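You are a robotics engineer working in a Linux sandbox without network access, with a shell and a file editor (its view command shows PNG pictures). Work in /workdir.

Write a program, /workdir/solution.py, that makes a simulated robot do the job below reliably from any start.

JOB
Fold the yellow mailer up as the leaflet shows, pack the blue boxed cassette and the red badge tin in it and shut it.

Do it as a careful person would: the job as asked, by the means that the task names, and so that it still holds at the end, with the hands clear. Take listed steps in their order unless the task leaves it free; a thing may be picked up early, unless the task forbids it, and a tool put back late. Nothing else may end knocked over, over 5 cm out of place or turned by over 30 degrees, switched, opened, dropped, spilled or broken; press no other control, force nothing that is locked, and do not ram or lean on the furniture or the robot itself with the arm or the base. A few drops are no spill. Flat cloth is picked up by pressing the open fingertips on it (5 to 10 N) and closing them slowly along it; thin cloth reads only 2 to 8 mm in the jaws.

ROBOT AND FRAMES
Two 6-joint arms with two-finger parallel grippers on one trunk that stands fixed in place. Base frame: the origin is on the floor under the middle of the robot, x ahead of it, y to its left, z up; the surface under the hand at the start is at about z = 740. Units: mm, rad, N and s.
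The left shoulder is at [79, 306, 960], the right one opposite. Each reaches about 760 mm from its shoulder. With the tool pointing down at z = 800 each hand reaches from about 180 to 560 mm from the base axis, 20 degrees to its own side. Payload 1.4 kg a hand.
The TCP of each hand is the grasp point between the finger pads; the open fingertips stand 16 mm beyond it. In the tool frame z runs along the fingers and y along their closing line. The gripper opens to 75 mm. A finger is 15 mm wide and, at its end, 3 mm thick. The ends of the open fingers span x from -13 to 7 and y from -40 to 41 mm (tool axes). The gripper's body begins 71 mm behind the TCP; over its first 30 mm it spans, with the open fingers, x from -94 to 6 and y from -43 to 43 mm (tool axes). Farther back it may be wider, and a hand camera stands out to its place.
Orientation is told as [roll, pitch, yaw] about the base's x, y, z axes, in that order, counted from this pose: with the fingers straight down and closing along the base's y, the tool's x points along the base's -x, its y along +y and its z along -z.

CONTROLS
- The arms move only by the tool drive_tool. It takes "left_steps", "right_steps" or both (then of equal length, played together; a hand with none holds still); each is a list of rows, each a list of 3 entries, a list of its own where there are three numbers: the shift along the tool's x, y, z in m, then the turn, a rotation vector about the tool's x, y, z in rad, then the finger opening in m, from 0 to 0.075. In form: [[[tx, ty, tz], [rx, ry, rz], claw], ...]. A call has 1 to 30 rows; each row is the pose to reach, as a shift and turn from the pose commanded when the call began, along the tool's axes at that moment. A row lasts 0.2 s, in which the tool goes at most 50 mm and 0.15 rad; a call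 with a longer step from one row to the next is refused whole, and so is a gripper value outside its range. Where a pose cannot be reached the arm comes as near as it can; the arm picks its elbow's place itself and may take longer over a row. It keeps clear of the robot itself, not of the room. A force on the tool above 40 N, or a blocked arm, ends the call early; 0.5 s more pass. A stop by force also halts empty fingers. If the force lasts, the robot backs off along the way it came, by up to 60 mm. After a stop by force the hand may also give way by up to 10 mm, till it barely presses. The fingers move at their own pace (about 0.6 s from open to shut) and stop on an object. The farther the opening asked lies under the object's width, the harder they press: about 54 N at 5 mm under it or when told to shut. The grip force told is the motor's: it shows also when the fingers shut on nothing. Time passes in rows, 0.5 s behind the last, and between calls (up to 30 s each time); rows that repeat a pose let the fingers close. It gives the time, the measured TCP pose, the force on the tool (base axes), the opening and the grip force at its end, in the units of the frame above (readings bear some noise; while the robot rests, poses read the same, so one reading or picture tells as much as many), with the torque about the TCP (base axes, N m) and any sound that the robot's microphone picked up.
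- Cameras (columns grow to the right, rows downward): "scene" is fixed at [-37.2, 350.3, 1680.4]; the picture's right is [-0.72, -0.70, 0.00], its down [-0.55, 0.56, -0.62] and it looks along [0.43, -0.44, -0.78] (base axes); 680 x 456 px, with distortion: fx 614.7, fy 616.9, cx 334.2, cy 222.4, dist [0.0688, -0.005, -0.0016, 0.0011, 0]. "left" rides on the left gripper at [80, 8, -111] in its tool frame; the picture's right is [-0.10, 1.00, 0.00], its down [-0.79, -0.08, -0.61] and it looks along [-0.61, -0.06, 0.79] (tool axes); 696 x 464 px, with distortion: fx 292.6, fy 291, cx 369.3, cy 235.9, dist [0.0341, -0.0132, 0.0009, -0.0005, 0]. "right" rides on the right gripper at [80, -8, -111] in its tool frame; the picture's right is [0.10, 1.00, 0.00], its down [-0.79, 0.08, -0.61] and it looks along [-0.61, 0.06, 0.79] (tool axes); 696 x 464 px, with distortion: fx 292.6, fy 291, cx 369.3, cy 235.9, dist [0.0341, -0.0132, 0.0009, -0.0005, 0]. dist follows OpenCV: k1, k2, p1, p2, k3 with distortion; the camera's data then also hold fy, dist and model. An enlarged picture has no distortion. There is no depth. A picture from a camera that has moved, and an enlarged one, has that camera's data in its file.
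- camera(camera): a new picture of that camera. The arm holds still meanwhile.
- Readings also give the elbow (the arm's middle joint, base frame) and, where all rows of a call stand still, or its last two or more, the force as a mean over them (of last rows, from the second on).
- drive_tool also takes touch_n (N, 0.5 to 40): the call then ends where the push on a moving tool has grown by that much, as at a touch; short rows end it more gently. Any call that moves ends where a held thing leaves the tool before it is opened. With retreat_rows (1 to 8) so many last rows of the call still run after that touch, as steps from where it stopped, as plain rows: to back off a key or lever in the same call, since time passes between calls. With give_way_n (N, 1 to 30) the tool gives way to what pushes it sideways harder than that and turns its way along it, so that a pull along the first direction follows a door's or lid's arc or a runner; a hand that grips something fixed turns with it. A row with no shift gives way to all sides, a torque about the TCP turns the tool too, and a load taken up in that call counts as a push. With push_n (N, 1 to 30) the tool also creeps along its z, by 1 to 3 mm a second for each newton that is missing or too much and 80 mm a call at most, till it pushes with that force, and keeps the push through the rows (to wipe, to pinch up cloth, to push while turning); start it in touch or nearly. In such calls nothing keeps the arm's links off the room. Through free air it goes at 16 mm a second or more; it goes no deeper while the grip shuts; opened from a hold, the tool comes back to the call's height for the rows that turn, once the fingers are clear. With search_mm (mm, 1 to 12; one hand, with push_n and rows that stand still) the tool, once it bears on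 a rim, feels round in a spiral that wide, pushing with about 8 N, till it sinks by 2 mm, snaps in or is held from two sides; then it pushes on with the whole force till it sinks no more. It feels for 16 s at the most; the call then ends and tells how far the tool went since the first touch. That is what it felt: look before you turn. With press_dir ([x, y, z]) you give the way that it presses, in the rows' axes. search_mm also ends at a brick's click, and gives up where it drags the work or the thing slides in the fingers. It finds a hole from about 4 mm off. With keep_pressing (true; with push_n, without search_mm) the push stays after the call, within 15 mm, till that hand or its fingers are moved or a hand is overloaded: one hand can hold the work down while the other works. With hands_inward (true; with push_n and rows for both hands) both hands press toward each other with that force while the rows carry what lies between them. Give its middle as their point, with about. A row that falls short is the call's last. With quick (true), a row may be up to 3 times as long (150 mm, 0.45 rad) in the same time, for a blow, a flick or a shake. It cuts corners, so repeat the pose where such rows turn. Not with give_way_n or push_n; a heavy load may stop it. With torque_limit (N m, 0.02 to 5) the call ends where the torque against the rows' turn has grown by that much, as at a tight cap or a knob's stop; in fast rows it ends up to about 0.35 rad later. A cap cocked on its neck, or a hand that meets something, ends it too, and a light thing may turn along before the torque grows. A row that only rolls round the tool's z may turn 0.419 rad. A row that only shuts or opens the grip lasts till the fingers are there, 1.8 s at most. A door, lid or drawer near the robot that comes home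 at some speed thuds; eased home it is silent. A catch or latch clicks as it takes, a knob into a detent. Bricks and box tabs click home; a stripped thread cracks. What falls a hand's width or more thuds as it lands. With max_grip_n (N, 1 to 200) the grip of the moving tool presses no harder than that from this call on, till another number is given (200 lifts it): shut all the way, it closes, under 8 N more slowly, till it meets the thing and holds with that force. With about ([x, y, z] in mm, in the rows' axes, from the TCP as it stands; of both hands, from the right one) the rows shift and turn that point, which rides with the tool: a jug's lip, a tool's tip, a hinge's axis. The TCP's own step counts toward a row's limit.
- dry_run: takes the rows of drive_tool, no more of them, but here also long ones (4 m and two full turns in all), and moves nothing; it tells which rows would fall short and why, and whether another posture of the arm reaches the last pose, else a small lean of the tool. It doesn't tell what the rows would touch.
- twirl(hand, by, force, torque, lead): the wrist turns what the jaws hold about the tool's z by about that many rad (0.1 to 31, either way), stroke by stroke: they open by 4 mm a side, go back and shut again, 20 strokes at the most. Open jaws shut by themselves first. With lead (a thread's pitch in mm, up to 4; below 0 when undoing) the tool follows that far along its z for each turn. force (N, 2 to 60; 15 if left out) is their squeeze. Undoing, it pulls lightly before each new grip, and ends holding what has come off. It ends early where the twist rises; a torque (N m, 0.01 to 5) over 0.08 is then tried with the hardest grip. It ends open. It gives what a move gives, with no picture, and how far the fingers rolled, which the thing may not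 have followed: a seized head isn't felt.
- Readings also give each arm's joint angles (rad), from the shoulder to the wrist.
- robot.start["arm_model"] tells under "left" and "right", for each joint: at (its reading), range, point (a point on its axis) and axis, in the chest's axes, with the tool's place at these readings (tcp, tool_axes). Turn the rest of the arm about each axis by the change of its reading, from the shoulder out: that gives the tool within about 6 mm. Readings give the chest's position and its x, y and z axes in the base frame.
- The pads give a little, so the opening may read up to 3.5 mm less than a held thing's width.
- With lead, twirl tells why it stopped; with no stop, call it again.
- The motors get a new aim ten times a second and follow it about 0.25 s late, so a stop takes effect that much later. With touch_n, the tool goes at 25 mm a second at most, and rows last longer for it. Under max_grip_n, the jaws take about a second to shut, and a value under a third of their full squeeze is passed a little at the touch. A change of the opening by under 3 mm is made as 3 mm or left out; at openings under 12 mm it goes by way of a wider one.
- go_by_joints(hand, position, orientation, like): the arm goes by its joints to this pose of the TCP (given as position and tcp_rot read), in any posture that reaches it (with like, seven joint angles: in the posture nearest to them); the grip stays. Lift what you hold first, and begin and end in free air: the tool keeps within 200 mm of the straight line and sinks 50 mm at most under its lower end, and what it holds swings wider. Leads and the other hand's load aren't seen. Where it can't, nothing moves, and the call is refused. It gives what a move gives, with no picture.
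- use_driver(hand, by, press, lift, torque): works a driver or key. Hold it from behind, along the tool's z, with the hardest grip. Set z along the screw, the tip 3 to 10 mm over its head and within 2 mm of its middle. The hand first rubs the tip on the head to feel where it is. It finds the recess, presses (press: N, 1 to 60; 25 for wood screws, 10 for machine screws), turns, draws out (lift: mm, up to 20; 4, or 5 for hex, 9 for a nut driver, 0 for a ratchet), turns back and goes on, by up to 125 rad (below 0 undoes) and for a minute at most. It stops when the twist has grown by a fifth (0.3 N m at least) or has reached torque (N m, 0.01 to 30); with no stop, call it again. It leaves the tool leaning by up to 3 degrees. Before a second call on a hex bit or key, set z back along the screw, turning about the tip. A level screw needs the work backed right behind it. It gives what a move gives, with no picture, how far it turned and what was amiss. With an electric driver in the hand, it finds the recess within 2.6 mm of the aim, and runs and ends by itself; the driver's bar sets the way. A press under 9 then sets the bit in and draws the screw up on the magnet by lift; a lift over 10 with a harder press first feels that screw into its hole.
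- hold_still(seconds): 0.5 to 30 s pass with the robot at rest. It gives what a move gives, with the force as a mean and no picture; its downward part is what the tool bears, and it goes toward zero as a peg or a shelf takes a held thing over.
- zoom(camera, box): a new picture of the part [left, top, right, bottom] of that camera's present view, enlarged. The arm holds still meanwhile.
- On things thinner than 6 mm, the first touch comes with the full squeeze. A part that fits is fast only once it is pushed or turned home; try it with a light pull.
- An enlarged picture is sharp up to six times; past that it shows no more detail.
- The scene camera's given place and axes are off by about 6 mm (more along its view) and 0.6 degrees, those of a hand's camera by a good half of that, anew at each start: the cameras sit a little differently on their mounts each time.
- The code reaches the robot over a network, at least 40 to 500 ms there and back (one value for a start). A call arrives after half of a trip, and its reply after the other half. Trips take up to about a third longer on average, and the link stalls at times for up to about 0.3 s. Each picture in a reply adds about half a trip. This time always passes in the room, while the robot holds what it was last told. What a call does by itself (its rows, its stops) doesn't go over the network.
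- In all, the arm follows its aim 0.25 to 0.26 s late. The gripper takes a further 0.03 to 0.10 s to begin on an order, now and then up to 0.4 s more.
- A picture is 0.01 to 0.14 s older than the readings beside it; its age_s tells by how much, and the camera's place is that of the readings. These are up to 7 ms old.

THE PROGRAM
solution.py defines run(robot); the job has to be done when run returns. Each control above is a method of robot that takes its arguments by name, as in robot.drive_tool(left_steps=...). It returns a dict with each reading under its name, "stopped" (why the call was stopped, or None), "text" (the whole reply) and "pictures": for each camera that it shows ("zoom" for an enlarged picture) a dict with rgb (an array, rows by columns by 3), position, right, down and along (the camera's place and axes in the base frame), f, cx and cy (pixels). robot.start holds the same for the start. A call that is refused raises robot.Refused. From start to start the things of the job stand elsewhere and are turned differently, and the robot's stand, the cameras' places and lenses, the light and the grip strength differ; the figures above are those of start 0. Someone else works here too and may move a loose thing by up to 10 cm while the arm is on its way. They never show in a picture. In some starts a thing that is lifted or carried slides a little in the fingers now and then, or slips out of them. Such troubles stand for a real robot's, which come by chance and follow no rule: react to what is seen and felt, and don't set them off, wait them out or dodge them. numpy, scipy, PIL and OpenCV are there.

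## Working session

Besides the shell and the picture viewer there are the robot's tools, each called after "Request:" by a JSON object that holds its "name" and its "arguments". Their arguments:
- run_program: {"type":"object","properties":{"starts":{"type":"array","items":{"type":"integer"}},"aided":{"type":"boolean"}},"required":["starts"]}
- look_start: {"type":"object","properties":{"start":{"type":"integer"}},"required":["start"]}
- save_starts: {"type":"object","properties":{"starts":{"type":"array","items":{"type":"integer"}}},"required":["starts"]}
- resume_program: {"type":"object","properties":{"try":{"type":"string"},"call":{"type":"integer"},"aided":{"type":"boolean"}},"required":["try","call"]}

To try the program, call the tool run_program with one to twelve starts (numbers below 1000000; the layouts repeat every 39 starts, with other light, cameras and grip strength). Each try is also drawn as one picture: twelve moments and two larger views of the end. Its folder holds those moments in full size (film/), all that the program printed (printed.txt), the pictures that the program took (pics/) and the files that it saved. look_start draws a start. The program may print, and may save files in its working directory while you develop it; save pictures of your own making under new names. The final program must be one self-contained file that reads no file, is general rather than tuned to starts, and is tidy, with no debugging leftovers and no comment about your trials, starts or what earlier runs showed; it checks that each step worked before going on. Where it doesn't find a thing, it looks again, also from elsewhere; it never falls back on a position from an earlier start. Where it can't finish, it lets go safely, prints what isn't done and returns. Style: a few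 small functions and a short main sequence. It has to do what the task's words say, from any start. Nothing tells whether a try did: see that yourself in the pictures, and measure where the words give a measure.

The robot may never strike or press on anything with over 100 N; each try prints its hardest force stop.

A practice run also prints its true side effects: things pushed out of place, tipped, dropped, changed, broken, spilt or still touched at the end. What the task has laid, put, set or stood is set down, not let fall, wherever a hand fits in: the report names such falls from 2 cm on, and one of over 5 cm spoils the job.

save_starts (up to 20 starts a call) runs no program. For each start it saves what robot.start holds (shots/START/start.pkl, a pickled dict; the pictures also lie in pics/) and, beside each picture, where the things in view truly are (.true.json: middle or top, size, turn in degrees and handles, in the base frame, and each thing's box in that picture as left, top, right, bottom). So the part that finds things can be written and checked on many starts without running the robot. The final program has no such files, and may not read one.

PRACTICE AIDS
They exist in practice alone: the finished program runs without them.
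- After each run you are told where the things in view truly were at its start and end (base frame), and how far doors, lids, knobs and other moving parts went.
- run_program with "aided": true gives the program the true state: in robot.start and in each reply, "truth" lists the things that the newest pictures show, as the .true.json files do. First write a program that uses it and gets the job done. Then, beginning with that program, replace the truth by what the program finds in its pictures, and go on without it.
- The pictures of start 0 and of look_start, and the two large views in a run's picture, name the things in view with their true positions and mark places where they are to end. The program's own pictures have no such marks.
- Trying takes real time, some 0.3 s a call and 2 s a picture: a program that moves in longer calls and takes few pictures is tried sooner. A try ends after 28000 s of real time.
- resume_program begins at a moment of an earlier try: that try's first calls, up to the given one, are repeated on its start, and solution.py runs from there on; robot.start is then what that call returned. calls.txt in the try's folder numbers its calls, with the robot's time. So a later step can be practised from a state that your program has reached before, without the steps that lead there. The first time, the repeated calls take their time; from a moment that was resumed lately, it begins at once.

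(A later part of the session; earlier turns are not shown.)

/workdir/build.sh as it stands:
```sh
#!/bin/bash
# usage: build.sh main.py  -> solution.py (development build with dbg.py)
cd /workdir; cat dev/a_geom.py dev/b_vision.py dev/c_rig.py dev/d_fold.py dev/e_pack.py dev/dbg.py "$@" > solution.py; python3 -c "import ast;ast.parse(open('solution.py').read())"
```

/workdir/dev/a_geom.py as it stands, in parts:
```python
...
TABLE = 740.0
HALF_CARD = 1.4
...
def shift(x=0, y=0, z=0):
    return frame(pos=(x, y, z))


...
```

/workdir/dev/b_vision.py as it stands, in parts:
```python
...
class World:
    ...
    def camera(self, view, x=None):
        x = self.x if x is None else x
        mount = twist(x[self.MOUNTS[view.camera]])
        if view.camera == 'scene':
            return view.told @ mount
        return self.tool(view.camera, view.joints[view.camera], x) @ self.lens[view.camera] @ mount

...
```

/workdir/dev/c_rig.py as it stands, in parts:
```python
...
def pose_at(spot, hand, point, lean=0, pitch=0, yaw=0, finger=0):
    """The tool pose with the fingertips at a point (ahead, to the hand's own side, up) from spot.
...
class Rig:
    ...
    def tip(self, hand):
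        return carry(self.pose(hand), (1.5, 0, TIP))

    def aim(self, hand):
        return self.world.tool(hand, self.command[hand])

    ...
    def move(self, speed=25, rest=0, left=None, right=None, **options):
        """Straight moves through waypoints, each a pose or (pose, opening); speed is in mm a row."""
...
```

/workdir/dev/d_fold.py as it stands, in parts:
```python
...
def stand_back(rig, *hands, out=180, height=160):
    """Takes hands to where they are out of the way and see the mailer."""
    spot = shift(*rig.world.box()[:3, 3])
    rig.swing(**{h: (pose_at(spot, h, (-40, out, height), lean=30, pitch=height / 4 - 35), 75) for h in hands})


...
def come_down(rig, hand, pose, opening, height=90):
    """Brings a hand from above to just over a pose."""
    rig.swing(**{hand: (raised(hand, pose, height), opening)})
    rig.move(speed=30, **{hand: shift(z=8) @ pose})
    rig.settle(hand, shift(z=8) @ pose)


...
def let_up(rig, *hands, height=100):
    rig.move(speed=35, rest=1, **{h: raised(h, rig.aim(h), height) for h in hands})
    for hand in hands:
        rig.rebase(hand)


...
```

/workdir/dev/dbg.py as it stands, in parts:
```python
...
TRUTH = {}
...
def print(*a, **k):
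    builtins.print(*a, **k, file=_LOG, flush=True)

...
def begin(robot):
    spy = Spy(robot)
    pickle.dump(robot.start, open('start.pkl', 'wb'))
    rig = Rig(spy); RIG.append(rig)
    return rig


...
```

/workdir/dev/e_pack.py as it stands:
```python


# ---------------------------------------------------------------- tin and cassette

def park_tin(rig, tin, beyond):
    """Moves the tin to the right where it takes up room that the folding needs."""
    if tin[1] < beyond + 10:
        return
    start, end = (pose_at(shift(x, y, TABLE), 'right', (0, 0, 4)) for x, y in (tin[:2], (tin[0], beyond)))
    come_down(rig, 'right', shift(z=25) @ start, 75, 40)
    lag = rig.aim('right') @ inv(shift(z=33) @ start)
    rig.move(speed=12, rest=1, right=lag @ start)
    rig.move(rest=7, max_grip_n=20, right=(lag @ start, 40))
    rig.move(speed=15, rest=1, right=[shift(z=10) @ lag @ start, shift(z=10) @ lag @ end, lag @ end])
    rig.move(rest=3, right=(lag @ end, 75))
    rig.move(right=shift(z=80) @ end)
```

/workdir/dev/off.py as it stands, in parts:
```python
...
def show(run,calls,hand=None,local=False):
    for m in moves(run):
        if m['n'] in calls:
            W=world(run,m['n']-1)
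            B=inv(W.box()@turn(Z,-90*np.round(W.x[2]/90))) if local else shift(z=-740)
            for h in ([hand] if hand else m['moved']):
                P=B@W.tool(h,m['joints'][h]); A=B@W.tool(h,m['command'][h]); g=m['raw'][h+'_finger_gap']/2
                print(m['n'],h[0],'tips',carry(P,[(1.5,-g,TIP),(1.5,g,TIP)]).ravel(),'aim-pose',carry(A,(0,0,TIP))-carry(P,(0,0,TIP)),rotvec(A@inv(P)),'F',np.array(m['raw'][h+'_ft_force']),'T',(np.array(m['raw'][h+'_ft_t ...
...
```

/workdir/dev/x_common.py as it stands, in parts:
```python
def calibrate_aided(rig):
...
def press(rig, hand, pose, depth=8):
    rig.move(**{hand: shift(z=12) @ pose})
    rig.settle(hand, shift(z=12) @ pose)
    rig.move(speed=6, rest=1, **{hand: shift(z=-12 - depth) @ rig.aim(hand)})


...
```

```bash
cd /workdir && cat runs/023_start13/log.txt | cut -c1-260 | tail -n +5
```

```text
lags {'left': array([ 0.6, 13.9, -0. ]), 'right': array([ 8.8, -3.8,  0. ])}
lags {'left': array([ 1., 12., -0.]), 'right': array([ 2.2, -1.9,  0. ])}
planned [ 0.   0.  65.9] [ 405.6   26.9 -155.9] [ 355.3 -127.   741.4]
[35] fit5 lr found [559 643] box [ 321.8 -100.2 -108.9] err [1.8 1.8 1.1] tilt 0
lags {'left': array([-6.2, 11.9, -0. ]), 'right': array([-2.1, -3.9,  0. ])}
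lags {'left': array([-5.2,  6.9, -0. ]), 'right': array([-2.1, -3.1,  0. ])}
planned [ 0.   0.  18.9] [ 321.9  -99.9 -109. ] [ 325.3 -127.   741.4]
[50] fit6 lr found [672 777] box [ 333.  -112.9  -90. ] err [2.  2.1 1. ] tilt 0
[53] fit7 r found [199 216] box [ 328.9 -111.1  -89.6] err [-2.1  3.9  1.4] tilt 0
[61] pinched r tips [  -2. -191.   49.   -6. -157.    6.] aim-pose [ 4. 10.  8.] F [-1. -0. 12.] gap 54.6 topR=2 innerR=53 [([326.0, -122.0, 742.0], -89.0, 0)]
[65] fit8 r found [178 187] box [ 327.3 -116.3  -88.2] err [1.3 4.7 0.8] tilt 0 topR 3/-0 innerR 19/24!
[67] fit9 r found [139 153] box [ 331.1 -112.3  -88.4] err [5.1 8.7 0.6] tilt 0
[76] pinched r tips [ -2. 152.   5.  -1. 185.  48.] aim-pose [ 1. -6.  7.] F [ 1. -5. 14.] gap 54.6 innerL=54 [([327.0, -122.0, 742.0], -89.0, 0)]
[80] fit10 r found [118 132] box [ 331.3 -111.1  -88.4] err [ 4.3 10.9  0.6] tilt 0 topL 5/-0! innerL 19/23!
lags {'left': array([ 0.1, 20.3, -0. ]), 'right': array([-34.9, -12.3,   0. ])}
lags {'left': array([-2.2, 18.3, -0. ]), 'right': array([-24.5,  -6.8,   0. ])}
planned [  0.   0. -49.] [ 331.3 -111.3  -88.4] [343.1 -86.5 741.4]
[95] fit12 lr found [569 663] box [ 319.4  -83.8 -108.1] err [3.4 3.2 0.9] tilt 0 topR 3/-0 innerR 22/23 innerL 23/23
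lags {'left': array([-5.9, 10.7, -0. ]), 'right': array([-19.9,   0.9,   0. ])}
lags {'left': array([-3.4,  4.3, -0. ]), 'right': array([-0.8, -2.8,  0. ])}
planned [  0.   0. -70.] [ 319.4  -83.9 -108.1] [378.5 -72.  741.4]
[110] fit13 lr found [563 689] box [ 392.5  -63.6 -165.7] err [3.5 5.4 1.3] tilt 0 topR 3/-0 innerR 22/23
lags {'left': array([-11.6,  12.5,  -0. ]), 'right': array([-5. , -3.1, -0. ])}
lags {'left': array([-10.9,  13.5,  -0. ]), 'right': array([-5.1, -2.4, -0. ])}
planned [  0.    0.  -14.3] [ 392.5  -63.6 -165.7] [380.3 -72.  741.4]
[125] fit14 lr found [544 711] box [406.3 -62.6 180.2] err [3.3 5.4 1.2] tilt 0 topR 3/-0
lags {'left': array([-26.1,   7.8,  -0. ]), 'right': array([-10.7,  -9.3,  -0. ])}
lags {'left': array([-20.7,  12.4,  -0. ]), 'right': array([ 0.3, -5.7, -0. ])}
planned [ 0.   0.  -0.2] [406.3 -62.6 180.2] [380.3 -72.  741.4]
[140] fit15 lr found [519 651] box [395.4 -67.5 177.7] err [1.4 6.5 0.7] tilt 0
[143] fit16 r found [163 185] box [396.  -65.8 177.9] err [2.  8.2 0.9] tilt 0 topR 3/-0 innerR 22/23
[152] pinched r tips [-36.  53.   3. -36.  88.  48.] aim-pose [-0. -4.  9.] F [ 1. -4. 12.] gap 57.2 front=9 innerR=23 [([394.0, -65.0, 741.0], 178.0, 0)]
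[156] fit17 r found [164 184] box [395.5 -56.3 178.5] err [1.5 8.7 0.5] tilt 0 front 11/9 topR 3/-0 innerR 22/23
[158] fit18 r found [169 183] box [393.9 -56.5 178.3] err [-0.1  8.5  0.3] tilt 0 front 11/9
[166] pinched r tips [ -10. -253.   44.  -14. -221.    4.] aim-pose [2. 6. 9.] F [-1.  1. 12.] gap 51.5 tuck=9 [([393.0, -76.0, 742.0], 178.0, 0)]
[170] fit19 r found [173 182] box [390.5 -67.3 178.7] err [-2.5  7.7  0.7] tilt 0 front 10/9 tuck 9/9 topR 3/-0
   [180] drive_tool: stopped in row 15 (right hand): the held thing left the tool; the commanded pose is now the measured one | 
[184] bent r tips [ -27. -153.   97.  -27. -153.   97.] aim-pose [ 2.  2. -1.] F [-0. -1.  3.] gap 0.0 front=9 tuck=35 innerR=23 [([393.0, -92.0, 741.0], 176.0, 0)]
[190] fit21 lr found 0 box [390.2 -67.2 178.7] err [4.2 8.8 0.7] tilt 0 front 10/9 back 83/-0! lid -5/0! tuck 9/35!
   [201] drive_tool: stopped in row 16 (right hand): the held thing left the tool; the commanded pose is now the measured one | 
[205] bent r tips [ -27. -143.  103.  -27. -143.  103.] aim-pose [1. 2. 1.] F [ 2. -1.  1.] gap 0.0 front=9 lid=2 tuck=36 innerR=23 [([387.0, -93.0, 741.0], 177.0, 0)]
[211] fit23 lr found 0 box [390.  -67.1 178.8] err [10.   7.9 -0.2] tilt 0 front 10/9 back 83/-0! lid -5/3! tuck 35/36
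[226] bent r tips [-29. -10.  25. -29. -10.  25.] aim-pose [ 1. -1. -3.] F [-5. -0.  3.] gap 0.0 front=9 lid=3 innerR=23 [([381.0, -93.0, 741.0], 178.0, 0)]
[232] fit25 lr found 0 box [389.9 -67.1 178.8] err [13.9 17.9 -0.2] tilt 0 OVERRIDE front 10/9 back 83/0! lid -5/3! tuck 35/24!
   [242] drive_tool: stopped in row 7 (right hand): the force on the tool passed its limit at 46 N (the readings are from after the stop); the commanded pose is now the measured one | 
[246] bent r tips [-35.  -5.  38. -35.  -5.  38.] aim-pose [ 16.  -1. -13.] F [-7. -3. 12.] gap 0.0 front=9 back=40 lid=142 tuck=-46 wingR=-13 wingL=-17 [([377.0, -104.0, 741.0], 177.0, 0)]
[252] fit27 lr found 0 box [375.9 -85.  179. ] err [-5.1 18.   8. ] tilt 0 OVERRIDE front 10/9 back 83/15! lid -5/84! tuck 24/-6! wingL -0/-5!
FAILED the back does not stay up
```

```bash
cd /workdir && python3 -c "
exec(open('dev/off.py').read())
show('023_start13',list(range(24,30))+list(range(84,90))+list(range(129,135)))
print()
show('023_start13',list(range(54,61))+list(range(144,152))+list(range(159,166)),local=True)
print()
show('023_start13',list(range(171,185)),local=True)
"; ls runs/023_start13/pics | head -60 | tr '\n' ' '
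```

```text
24 l tips [510.3 147.5   3.1 510.3 147.5   3.1] aim-pose [-1.9  2.   2.9] [ 0.3 -0.1  0.5] F [-7.9  3.5  7.4] T [-5. -1. -6.] 
24 r tips [298.3 -94.8   0.8 298.3 -94.8   0.8] aim-pose [ 3.9 -1.2  5.2] [-0.2 -0.3 -0.6] F [-2.7 -2.6  9.7] T [ 11. -11.   5.] 
25 l tips [508.7 140.2   2.7 508.7 140.2   2.7] aim-pose [-12.2 -22.2   3.2] [-5.6  2.1  0.7] F [9.7 5.3 7.3] T [  6.   6. -14.] 
25 r tips [301.8 -81.8   1.6 301.8 -81.8   1.6] aim-pose [12.4 17.3  4.5] [ 4.  -2.1 -1.4] F [-5.3 -9.1  6.8] T [-6. -5.  9.] 
26 l tips [294.7  -6.4   5.9 294.7  -6.4   5.9] aim-pose [-12.   -1.1   0. ] [-0.8  1.9  0.7] F [ 3.8 -0.2  7.1] T [ 7. -4. -8.] 
26 r tips [ 406.6 -257.7   -0.7  406.6 -257.7   -0.7] aim-pose [24.4 -2.2  6.8] [-0.1 -4.8  0.5] F [-10.8   0.6   6.6] T [ 6.  5. -6.] 
27 l tips [294.4  -4.5   6.  294.4  -4.5   6. ] aim-pose [-11.   9.  -0.] [ 1.5  1.7 -0.2] F [ 5.5 -5.3  4.9] T [ 3.  1. -1.] 
27 r tips [ 413.1 -259.6   -1.   413.1 -259.6   -1. ] aim-pose [26.6 -4.1  7.1] [-0.7 -5.3  0.8] F [-9.8  1.   6.7] T [-2.  4. -9.] 
28 l tips [295.   -1.    5.5 295.   -1.    5.5] aim-pose [-10.7  17.5   0.4] [ 3.4  1.3 -1.2] F [ 4.8 -5.9  4.8] T [6. 5. 7.] 
28 r tips [ 415.3 -260.5   -1.1  415.3 -260.5   -1.1] aim-pose [26.7 -5.1  7.2] [-0.9 -5.4  0.8] F [-12.6   2.    7.2] T [ 0.  2. -5.] 
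29 l tips [289.6   5.8   5.3 289.6   5.8   5.3] aim-pose [-11.8  19.2   0.6] [ 3.9  1.7 -1.2] F [ 3.9 -5.5  7.1] T [2. 7. 2.] 
29 r tips [ 414.5 -261.8   -1.4  414.5 -261.8   -1.4] aim-pose [ 18.3 -17.2   7.5] [-3.8 -3.9  1.6] F [3.7 6.9 8.6] T [ 3.  5. -5.] 
84 l tips [451.9   1.5   2.5 451.9   1.5   2.5] aim-pose [-1.3  0.5  3.5] [ 0.1 -0.2  0.4] F [-2.4  1.8  7.6] T [ 4. 11. -5.] 
84 r tips [ 454.2 -216.2   -1.2  454.2 -216.2   -1.2] aim-pose [ 2.5 -1.2  7.2] [-0.3 -0.1  0.3] F [-2.6 -0.2  7.8] T [ 9.  6. -1.] 
85 l tips [448.6  -9.5   2.9 448.6  -9.5   2.9] aim-pose [ -3.9 -22.    3.1] [-5.1  0.8  0.7] F [7.1 1.8 9.3] T [ 18.  15. -12.] 
85 r tips [ 450.6 -199.6   -0.2  450.6 -199.6   -0.2] aim-pose [-1.7 15.3  6.2] [ 3.8  0.6 -1.6] F [ 2.8 -4.3  7.3] T [-4. -7.  7.] 
86 l tips [ 494.6 -129.9    9.3  494.6 -129.9    9.3] aim-pose [-0.5 -2.2 -3.3] [-0.6  0.3  0.2] F [-4.2  5.   5.3] T [ 9.  5. -5.] 
86 r tips [ 388.2 -227.2   -1.1  388.2 -227.2   -1.1] aim-pose [-51.2  -5.1   6.9] [-1.1 11.1 -0.4] F [10.8 -0.4  8.8] T [ 10. -11.   8.] 
87 l tips [ 496.8 -127.8    8.4  496.8 -127.8    8.4] aim-pose [-2.7  7.7 -2.4] [1.4 0.4 0.3] F [-3.   0.6  5. ] T [8. 6. 3.] 
87 r tips [ 377.8 -232.7   -1.   377.8 -232.7   -1. ] aim-pose [-52.8 -11.6   6.7] [-2.5 11.3  0.8] F [10.1  2.8  8.8] T [ 10. -23.  -4.] 
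88 l tips [ 497.2 -126.2    7.8  497.2 -126.2    7.8] aim-pose [-5.2 18.1 -1.8] [3.7 0.6 0.6] F [-6.5  2.4  4.1] T [-1.  2.  1.] 
88 r tips [ 364.6 -238.8   -1.2  364.6 -238.8   -1.2] aim-pose [-51.6 -12.3   6.9] [-2.8 11.   1.1] F [10.9  3.   9. ] T [ 8. -9. -9.] 
89 l tips [ 517.9 -112.     7.6  517.9 -112.     7.6] aim-pose [-1.9 15.4 -1.5] [ 3.2 -0.7  0.1] F [-2.8 -0.4  5.5] T [-6. 18. -1.] 
89 r tips [ 366.6 -242.5   -0.2  366.6 -242.5   -0.2] aim-pose [-27.9 -17.2   6. ] [-4.3  6.3  1.8] F [2.5 4.5 6.8] T [-9.  1. -9.] 
129 l tips [553.    6.5   3.1 553.    6.5   3.1] aim-pose [-2.7  1.3  2.9] [ 0.1 -0.1  0.2] F [-8.6  5.4  7.1] T [2. 2. 1.] 
129 r tips [ 322.1 -288.3    0.5  322.1 -288.3    0.5] aim-pose [ 0.9 -1.   5.5] [-0.4 -0.1 -0.5] F [ 0.6 -0.5  4.2] T [7. 9. 4.] 
130 l tips [549.9   0.9   3.1 549.9   0.9   3.1] aim-pose [-23.3 -17.    2.8] [-3.9  4.3 -0.6] F [0.8 9.1 8.8] T [ 4.  0. -6.] 
130 r tips [ 337.1 -274.8    1.1  337.1 -274.8    1.1] aim-pose [13.  6.  5.] [ 1.5 -2.8 -1.1] F [-5.9 -1.8 10. ] T [  3. -11.   7.] 
131 l tips [540.9 -19.8   3.8 540.9 -19.8   3.8] aim-pose [-17.2 -11.6   2.1] [-3.1  3.1 -1.3] F [0.  5.  6.3] T [24. -2.  0.] 
131 r tips [ 318.1 -280.7    0.7  318.1 -280.7    0.7] aim-pose [-24.3   2.2   5.1] [ 0.6  5.  -0.9] F [ 6.3 -2.6  7.9] T [ 13. -20.   8.] 
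132 l tips [535.6 -24.4   3.7 535.6 -24.4   3.7] aim-pose [-23.8   0.8   2.2] [-0.3  4.4 -0.8] F [5.8 0.2 5.9] T [ 4. -7. -3.] 
132 r tips [ 307.  -284.3    0.6  307.  -284.3    0.6] aim-pose [-24.   -3.4   5.3] [-0.5  5.   0.5] F [6.9 1.2 7.4] T [ 6.  1. -8.] 
133 l tips [531.  -23.7   3.2 531.  -23.7   3.2] aim-pose [-31.3  12.    2.7] [ 2.   5.8 -0.8] F [2.2 0.6 5.1] T [  6. -12.   2.] 
133 r tips [ 303.6 -286.2    0.8  303.6 -286.2    0.8] aim-pose [-20.3  -7.2   5.1] [-1.5  4.3  1.1] F [3.8 2.6 7.7] T [ 2. -1. -7.] 
134 l tips [536.8 -15.7   2.6 536.8 -15.7   2.6] aim-pose [-4.5 21.1  3.4] [ 4.4 -0.2 -0.1] F [-10.9   2.1   7.1] T [-1.  4. 14.] 
134 r tips [ 299.9 -294.2    0.9  299.9 -294.2    0.9] aim-pose [-12.5 -10.8   5. ] [-2.4  2.9  1.3] F [-0.8  5.2  7.1] T [  5.  -8. -13.] 

54 r tips [  -3.5 -218.2   24.1   -4.  -143.5   27.8] aim-pose [ 3.8  0.4 -1.2] [-0.3 -0.4 -0.3] F [-4.9  0.4  1.1] T [1. 4. 2.] 
55 r tips [   0.9 -217.8    6.4    0.5 -143.1    9.8] aim-pose [-0.7 -0.  -0.2] [-0.2  0.6 -0.3] F [-4.  -0.5  0.9] T [ 2. -1.  5.] 
56 r tips [  -3.8 -219.1   -3.    -3.8 -144.6   -0.1] aim-pose [3.8 1.4 9.4] [ 0.2 -1.1 -0. ] F [ 2.9  1.4 21.9] T [-18.  -6.   7.] 
57 r tips [  -4.5 -211.4   -3.    -4.7 -146.2   -0.3] aim-pose [4.6 2.  9.7] [-0.  -1.  -0.2] F [ 3.4 -3.5 22.2] T [49. -5. -4.] 
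58 r tips [  -5.4 -210.7    8.3   -5.9 -146.3   -0.1] aim-pose [ 5.6  2.1 10. ] [-0.5 -1.5 -0.3] F [ 4.  -2.3 24.9] T [107.  -7. -23.] 
59 r tips [  -4.3 -201.9   33.1   -7.  -151.5    1.4] aim-pose [5.7 5.6 9.1] [ 1.2 -2.5 -1.5] F [ 1.9  5.2 24.3] T [ 95. -13. -15.] 
60 r tips [  -2.5 -190.6   48.6   -6.4 -157.3    5.5] aim-pose [4.4 9.9 7.5] [ 2.3 -3.4 -2.3] F [-0.8 -0.1 12.3] T [31. 16.  4.] 
144 r tips [-33.7  47.3  26.  -34.4 122.1  27.2] aim-pose [-1.  -1.3 -1.8] [-0.8  0.3 -0.6] F [-6.2 -6.9  0.2] T [11.  2.  8.] 
145 r tips [-32.   48.5   9.9 -32.6 123.3   7.9] aim-pose [-2.7 -2.4 -1.1] [-0.9  0.7 -0.5] F [-6.2 -6.9  2. ] T [6. 2. 4.] 
146 r tips [-35.6  44.8   8.7 -36.2 119.5   5.9] aim-pose [-0.4  0.2 -0.1] [-0.3  0.  -0.5] F [3.8 2.  0.7] T [4. 4. 5.] 
147 r tips [-37.8  44.4   3.1 -38.1 119.    0.6] aim-pose [1.7 0.7 5.4] [-0.5 -0.9 -0.2] F [-1.1 -5.2 21.2] T [47.  3. -6.] 
148 r tips [-38.3  44.7   2.7 -38.5 115.9   0.2] aim-pose [ 2.1 -0.7  5.9] [-0.4 -0.9 -0.2] F [ 3.7  4.1 21.7] T [-58.  18.  -3.] 
149 r tips [-38.1  43.5   1.7 -37.9 113.6  11.6] aim-pose [1.7 0.8 7. ] [-0.1 -0.9  0. ] F [ 2.3  0.8 23.8] T [-98.   9.   9.] 
150 r tips [-36.8  49.9   3.1 -35.1  98.4  33.3] aim-pose [-0.3 -0.3  8.1] [-0.9 -1.8  0.9] F [ 0.1 -9.4 22.8] T [-66.  -2.  -7.] 
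151 r tips [-36.   52.5   2.9 -35.5  87.7  48. ] aim-pose [-0.5 -3.5  9.3] [-2.  -1.  -0.4] F [ 1.  -4.1 12.3] T [-24.  -1.   1.] 
159 r tips [ -13.4 -285.9   25.3  -13.3 -211.    28.4] aim-pose [ 3.4 -0.5 -2.1] [ 0.1 -0.3  0.2] F [-3.6 -0.2  1.4] T [ 1.  8. -5.] 
160 r tips [  -9.2 -285.8    7.3   -8.9 -210.9   10.4] aim-pose [-1.  -0.6 -1. ] [-0.   0.6  0.2] F [-5.1 -0.4  2. ] T [ 2. -6.  0.] 
161 r tips [ -14.2 -286.5   -2.9  -13.7 -211.8    0.1] aim-pose [3.9 0.2 9.3] [ 0.1 -1.   0.3] F [ 3.8  0.  20.7] T [ 0. 10. -1.] 
162 r tips [ -13.8 -276.9   -2.4  -14.  -212.8    0.2] aim-pose [3.9 1.5 9.2] [ 0.1 -0.9 -0.2] F [ 4.1 -5.9 21.4] T [ 90.   3. -19.] 
163 r tips [ -14.6 -276.4    8.7  -15.  -213.2    0. ] aim-pose [4.8 1.7 9.5] [-0.1 -1.1 -0.2] F [ 1.4 -3.4 25.8] T [118. -17. -34.] 
164 r tips [ -12.4 -260.9   28.2  -14.8 -216.9    1.5] aim-pose [ 3.6  0.9 10.5] [ 0.3 -1.9 -2. ] F [ 0.9  6.1 22.6] T [82. -7. -1.] 
165 r tips [ -10.2 -253.    44.4  -13.9 -221.1    4.2] aim-pose [2.  5.7 8.8] [ 1.6 -3.2 -2.6] F [-1.3  1.2 11.5] T [30. -1.  4.] 

171 l tips [-48.7 146.3 178.9 -49.  210.6 141.2] aim-pose [ 4.7  0.6 -0. ] [ 0.4 -0.5  1.3] F [ 6.6 -2.1  0.1] T [-4.  3. -9.] 
172 l tips [-35.2  16.1  86.  -35.2  16.1  86. ] aim-pose [ 5.3 -6.1  3.8] [-1.9 -0.4  0.4] F [-4.8  3.4  1.5] T [14. -3.  0.] 
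173 l tips [-29.9   7.9   8.9 -29.9   7.9   8.9] aim-pose [-0.1  2.1 -0.9] [0.9 0.2 0.1] F [-5.8  4.   3.7] T [-11.  -1.  -2.] 
174 l tips [-29.6   8.3   9.1 -29.6   8.3   9.1] aim-pose [-0.4  2.7 -1.5] [0.8 0.  0.1] F [-0.9  0.3  1.6] T [-7. -1.  2.] 
175 l tips [-31.9  -4.9   0.5 -31.9  -4.9   0.5] aim-pose [ 1.9 15.9  7.2] [ 7.3 -2.3  1.7] F [ 1.8  8.8 22.1] T [2. 1. 3.] 
176 r tips [ -26.7 -325.6   54.9  -30.5 -298.4   81.9] aim-pose [-1.4  2.9  1.4] [ 1.  -0.   0.3] F [-5.6  3.8  1.8] T [-11.   1.   0.] 
177 r tips [ -32.2 -294.2    4.7  -32.4 -280.4   20.2] aim-pose [ 2.3 -1.8 -2.5] [-0.4  0.5 -0.4] F [-3.9  2.7  2.6] T [7. 4. 3.] 
178 r tips [ -28.  -289.9   10.2  -28.  -287.8   12.5] aim-pose [-0.8 -1.1 -2.5] [-0.1 -0.1  0.2] F [-4.5  2.2  4.1] T [11.  7. -9.] 
179 r tips [ -28.4 -290.3   10.   -28.4 -288.4   12.1] aim-pose [-1.5 -0.7 -2.9] [-0.1 -0.2  0.5] F [-2.3  1.7  4.5] T [ 3. 16. -3.] 
180 r tips [ -30.7 -187.1  132.   -30.7 -187.1  132. ] aim-pose [0. 0. 0.] [0. 0. 0.] F [ 0.1 -0.3 -0.3] T [0. 5. 1.] stopped in row 15 (right hand): the held thing left the tool; the commanded pose is now the measured one
181 r tips [ -28.  -176.6  121.7  -28.  -176.6  121.7] aim-pose [ 1.7  1.6 -1.7] [ 0.4  0.3 -0.6] F [-0.5 -0.3  1.6] T [-2.  1.  6.] 
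182 r tips [ -26.8 -164.9  108.3  -26.8 -164.9  108.3] aim-pose [ 1.9  1.8 -0.3] [ 0.5 -0.  -0.7] F [ 3.5 -3.  -1.7] T [-4.  1.  6.] 
183 r tips [ -26.6 -153.4   96.8  -26.6 -153.4   96.8] aim-pose [ 1.6  2.4 -0.9] [ 0.8  0.4 -0.8] F [-0.3 -0.8  2.9] T [-8.  0.  8.] 
000_left.json 000_left.png 000_right.json 000_right.png 000_scene.json 000_scene.png 002_left.json 002_left.png 003_right.json 003_right.png 006_left.json 006_left.png 007_right.json 007_right.png 009_left.json 009_left.png 010_right.json 010_right.png 014_right.json 014_right.png 042_left.json 042_left.png 043_right.json 043_right.png 061_left.json 061_left.png 062_right.json 062_right.png 066_right.json 066_right.png 076_right.json 076_right.png 081_right.json 081_right.png 084_right.json 084_right.png 095_right.json 095_right.png 100_right.json 100_right.png 116_left.json 116_left.png 117_right.json 117_right.png 134_left.json 134_left.png 135_right.json 135_right.png 151_left.json 151_left.png 152_right.json 152_right.png 168_left.json 168_left.png 169_right.json 169_right.png 172_right.json 172_right.png 182_right.json 182_right.png 
```

View /workdir/runs/023_start13/film.png

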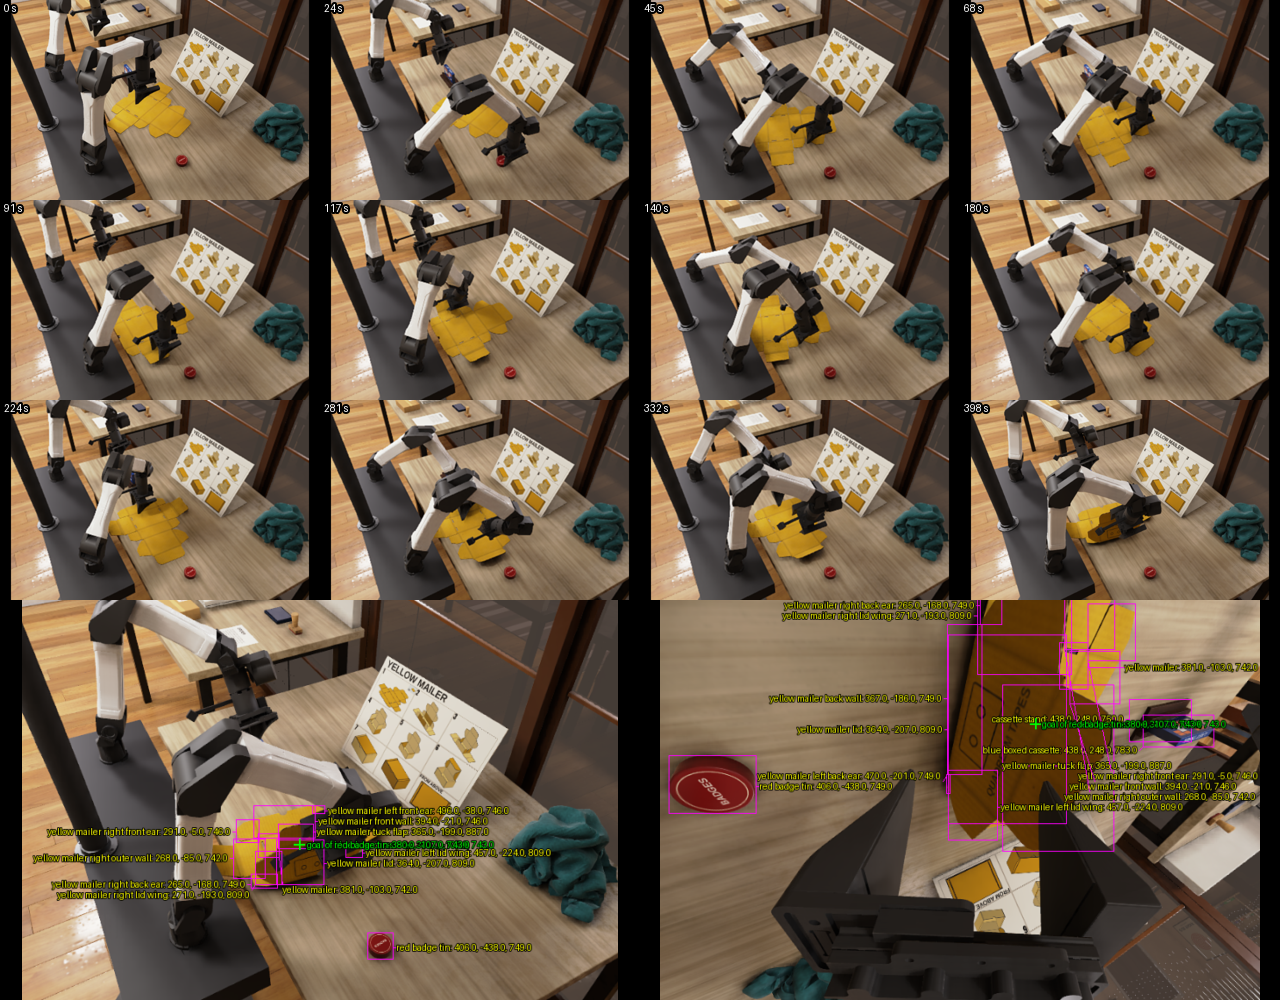

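```bash
cd /workdir && cat > dev/x5.py <<'EOF'


def run(robot):
    rig = begin(robot); W = rig.world
    calibrate_aided(rig)
    stand_back(rig, 'left', out=350)
    def where():
        rig.robot.camera(camera='scene'); m = TRUTH['yellow mailer']
        if 'yellow mailer' not in rig.robot.fresh: rig.robot.camera(camera='right'); m = TRUTH['yellow mailer']
        return np.r_[m['centre'][:2], m['yaw']]
    for k, (gap, lean, pitch, force, d, twist_) in enumerate(((0, 0, 0, 10, (0, -70), 0), (75, 0, 0, 10, (0, -70), 0), (0, 20, 0, 10, (0, 70), 0), (75, 0, 15, 10, (0, -70), 0), (75, 0, -12, 10, (0, 70), 0), (40, 15, 0, 10, (0, -70), 0), (0, 0, 0, 20, (50, 0), 0), (0, 0, 0, 4, (-50, 0), 0))):
        a = where(); W.x[:3] = a
        pose = pose_at(shift(a[0] + 10, a[1] - 10, TABLE + HALF_CARD), 'right', (0, 0, 0), lean=lean, pitch=pitch, finger=gap / 2 * (lean > 0))
        rig.move(rest=2, right=(rig.aim('right'), gap))
        come_down(rig, 'right', pose, gap, 40)
        rig.press('right', force)
        a, t0 = where(), rig.tip('right')
        rig.press('right', force, shift(*d) @ rig.aim('right'), rest=2)
        b, t1 = where(), rig.tip('right')
        print((gap, lean, pitch, force, d), 'tip', (t1 - t0), 'blank', b - a, 'F', rig.reply['right_ft_force'])
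        let_up(rig, 'right', height=50)
EOF
./build.sh dev/x_common.py dev/x5.py
```

```text
(no output)
```

Request:
{"name": "run_program", "arguments": {"starts": [2], "aided": true}}

```text
start 2: the program crashed; ended at 77 s after 64 calls; force stops 0; side effects: tape mailer is still touched; picture: runs/024_start2/film.png
truly, at the start (base frame, mm): yellow mailer middle [376.0, 76.0, 741.0], turned -71.0 degrees; blue boxed cassette middle [451.0, 380.0, 783.0], turned -90.0 degrees; yellow mailer inside top [380.0, 77.0, 743.0], turned -71.0 degrees; red badge tin middle [403.0, -278.0, 749.0], turned 153.0 degrees; yellow mailer left front ear middle [264.0, 148.0, 741.0], turned to -0.0 degrees (shut 90.0, open 0.0); yellow mailer left outer wall middle [339.0, 184.0, 741.0], turned to -0.0 degrees (shut 90.0, open 0.0); yellow mailer left wall top middle [329.0, 216.0, 741.0], turned to 0.0 degrees (shut 90.0, open 0.0); yellow mailer left inner wall middle [318.0, 248.0, 741.0], turned to 0.0 degrees (shut 90.0, open 0.0); yellow mailer front wall middle [296.0, 49.0, 741.0], turned to 0.0 degrees (shut 90.0, open 0.0); yellow mailer left back ear middle [422.0, 201.0, 741.0], turned to 0.0 degrees (shut 90.0, open 0.0); yellow mailer right front ear middle [330.0, -49.0, 741.0], turned to -0.0 degrees (shut 90.0, open 0.0); yellow mailer back wall middle [456.0, 103.0, 741.0], turned to -0.0 degrees (shut 90.0, open 0.0); yellow mailer right outer wall middle [412.0, -32.0, 741.0], turned to -0.0 degrees (shut 90.0, open 0.0); yellow mailer right wall top middle [423.0, -64.0, 741.0], turned to 0.0 degrees (shut 90.0, open 0.0); yellow mailer left lid wing middle [505.0, 219.0, 741.0], turned to 0.0 degrees (shut 90.0, open 0.0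); yellow mailer right inner wall middle [433.0, -96.0, 741.0], turned to 0.0 degrees (shut 90.0, open 0.0)
truly, at the end (base frame, mm): yellow mailer middle [375.0, 21.0, 741.0], turned -69.0 degrees; blue boxed cassette middle [451.0, 380.0, 783.0], turned -90.0 degrees; yellow mailer inside top [378.0, 22.0, 743.0], turned -69.0 degrees; red badge tin middle [403.0, -278.0, 749.0], turned 153.0 degrees; yellow mailer back wall middle [454.0, 51.0, 742.0], turned to 0.0 degrees (shut 90.0, open 0.0); yellow mailer front wall middle [296.0, -9.0, 742.0], turned to 0.0 degrees (shut 90.0, open 0.0); yellow mailer right outer wall middle [415.0, -86.0, 742.0], turned to 0.0 degrees (shut 90.0, open 0.0); yellow mailer right back ear middle [489.0, -47.0, 742.0], turned to 0.0 degrees (shut 90.0, open 0.0); yellow mailer right front ear middle [334.0, -106.0, 742.0], turned to 0.0 degrees (shut 90.0, open 0.0); yellow mailer right wall top middle [427.0, -118.0, 742.0], turned to -0.0 degrees (shut 90.0, open 0.0); yellow mailer left outer wall middle [334.0, 127.0, 742.0], turned to 0.0 degrees (shut 90.0, open 0.0); yellow mailer left back ear middle [415.0, 147.0, 742.0], turned to 0.1 degrees (shut 90.0, open 0.0); yellow mailer left front ear middle [260.0, 88.0, 742.0], turned to 0.0 degrees (shut 90.0, open 0.0); yellow mailer right inner wall middle [439.0, -149.0, 742.0], turned to 0.0 degrees (shut 90.0, open 0.0); yellow mailer lid middle [531.0, 80.0, 742.0], turned to -0.0 degrees (shut 90.0, open 0.0); yellow mailer left wall top middle [322.0, 159.0, 742.0], turned to -0.0 degrees (shut 90.0, open 0.0)
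truly, parts that move: yellow mailer left front ear turns from 90 (shut) to 0 (open) degrees: -0 at the start, -0 to -0 on the way, 0 at the end; yellow mailer left outer wall turns from 90 (shut) to 0 (open) degrees: -0 at the start, -0 to -0 on the way, 0 at the end; yellow mailer left wall top turns from 90 (shut) to 0 (open) degrees: 0 at the start, 0 to 0 on the way, -0 at the end; yellow mailer left inner wall turns from 90 (shut) to 0 (open) degrees: 0 at the start, 0 to 0 on the way, 0 at the end; yellow mailer front wall turns from 90 (shut) to 0 (open) degrees: 0 at the start, 0 to 0.1 on the way, 0 at the end; yellow mailer left back ear turns from 90 (shut) to 0 (open) degrees: 0 at the start, 0 to 0.1 on the way, 0.1 at the end; yellow mailer right front ear turns from 90 (shut) to 0 (open) degrees: -0 at the start, -0 to -0 on the way, 0 at the end; yellow mailer back wall turns from 90 (shut) to 0 (open) degrees: -0 at the start, -0 to -0 on the way, 0 at the end
Traceback (most recent call last):
  File "solution.py", line 1218, in run
    rig.press('right', force, shift(*d) @ rig.aim('right'), rest=2)
    ~~~~~~~~~^^^^^^^^^^^^^^^^^^^^^^^^^^^^^^^^^^^^^^^^^^^^^^^^^^^^^^
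  File "solution.py", line 616, in press
    self.move(rest=rest, push_n=force, press_dir=(-self.aim(hand)[2, :3]).tolist(),
    ~~~~~~~~~^^^^^^^^^^^^^^^^^^^^^^^^^^^^^^^^^^^^^^^^^^^^^^^^^^^^^^^^^^^^^^^^^^^^^^
  File "solution.py", line 585, in move
    q = self.readings_for(h, between(a, b, part), track[-1][0] if track else self.command[h])
  File "solution.py", line 552, in readings_for
    raise Failed(f'the {hand} hand cannot reach {np.round(pose[:3, 3])}')
<run_path>.Failed: the right hand cannot reach [389.  34. 765.]
```

```bash
cd /workdir && cat runs/024_start2/log.txt | cut -c1-260 | tail -n +5
```

```text
(0, 0, 0, 10, (0, -70)) tip [  0.9 -44.2  -0.6] blank [ -2. -35.   0.] F [2.2, 7.8, 11.1]
(75, 0, 0, 10, (0, -70)) tip [  1.5 -47.5   3.2] blank [ -3. -37.   0.] F [3.5, 8.0, 14.4]
(0, 20, 0, 10, (0, 70)) tip [ 0.6 69.4  0.8] blank [ 1. 65. -1.] F [-3.5, -7.6, 11.5]
(75, 0, 15, 10, (0, -70)) tip [  9.  -44.2   3.3] blank [  6. -34.   2.] F [0.2, 7.5, 12.8]
```

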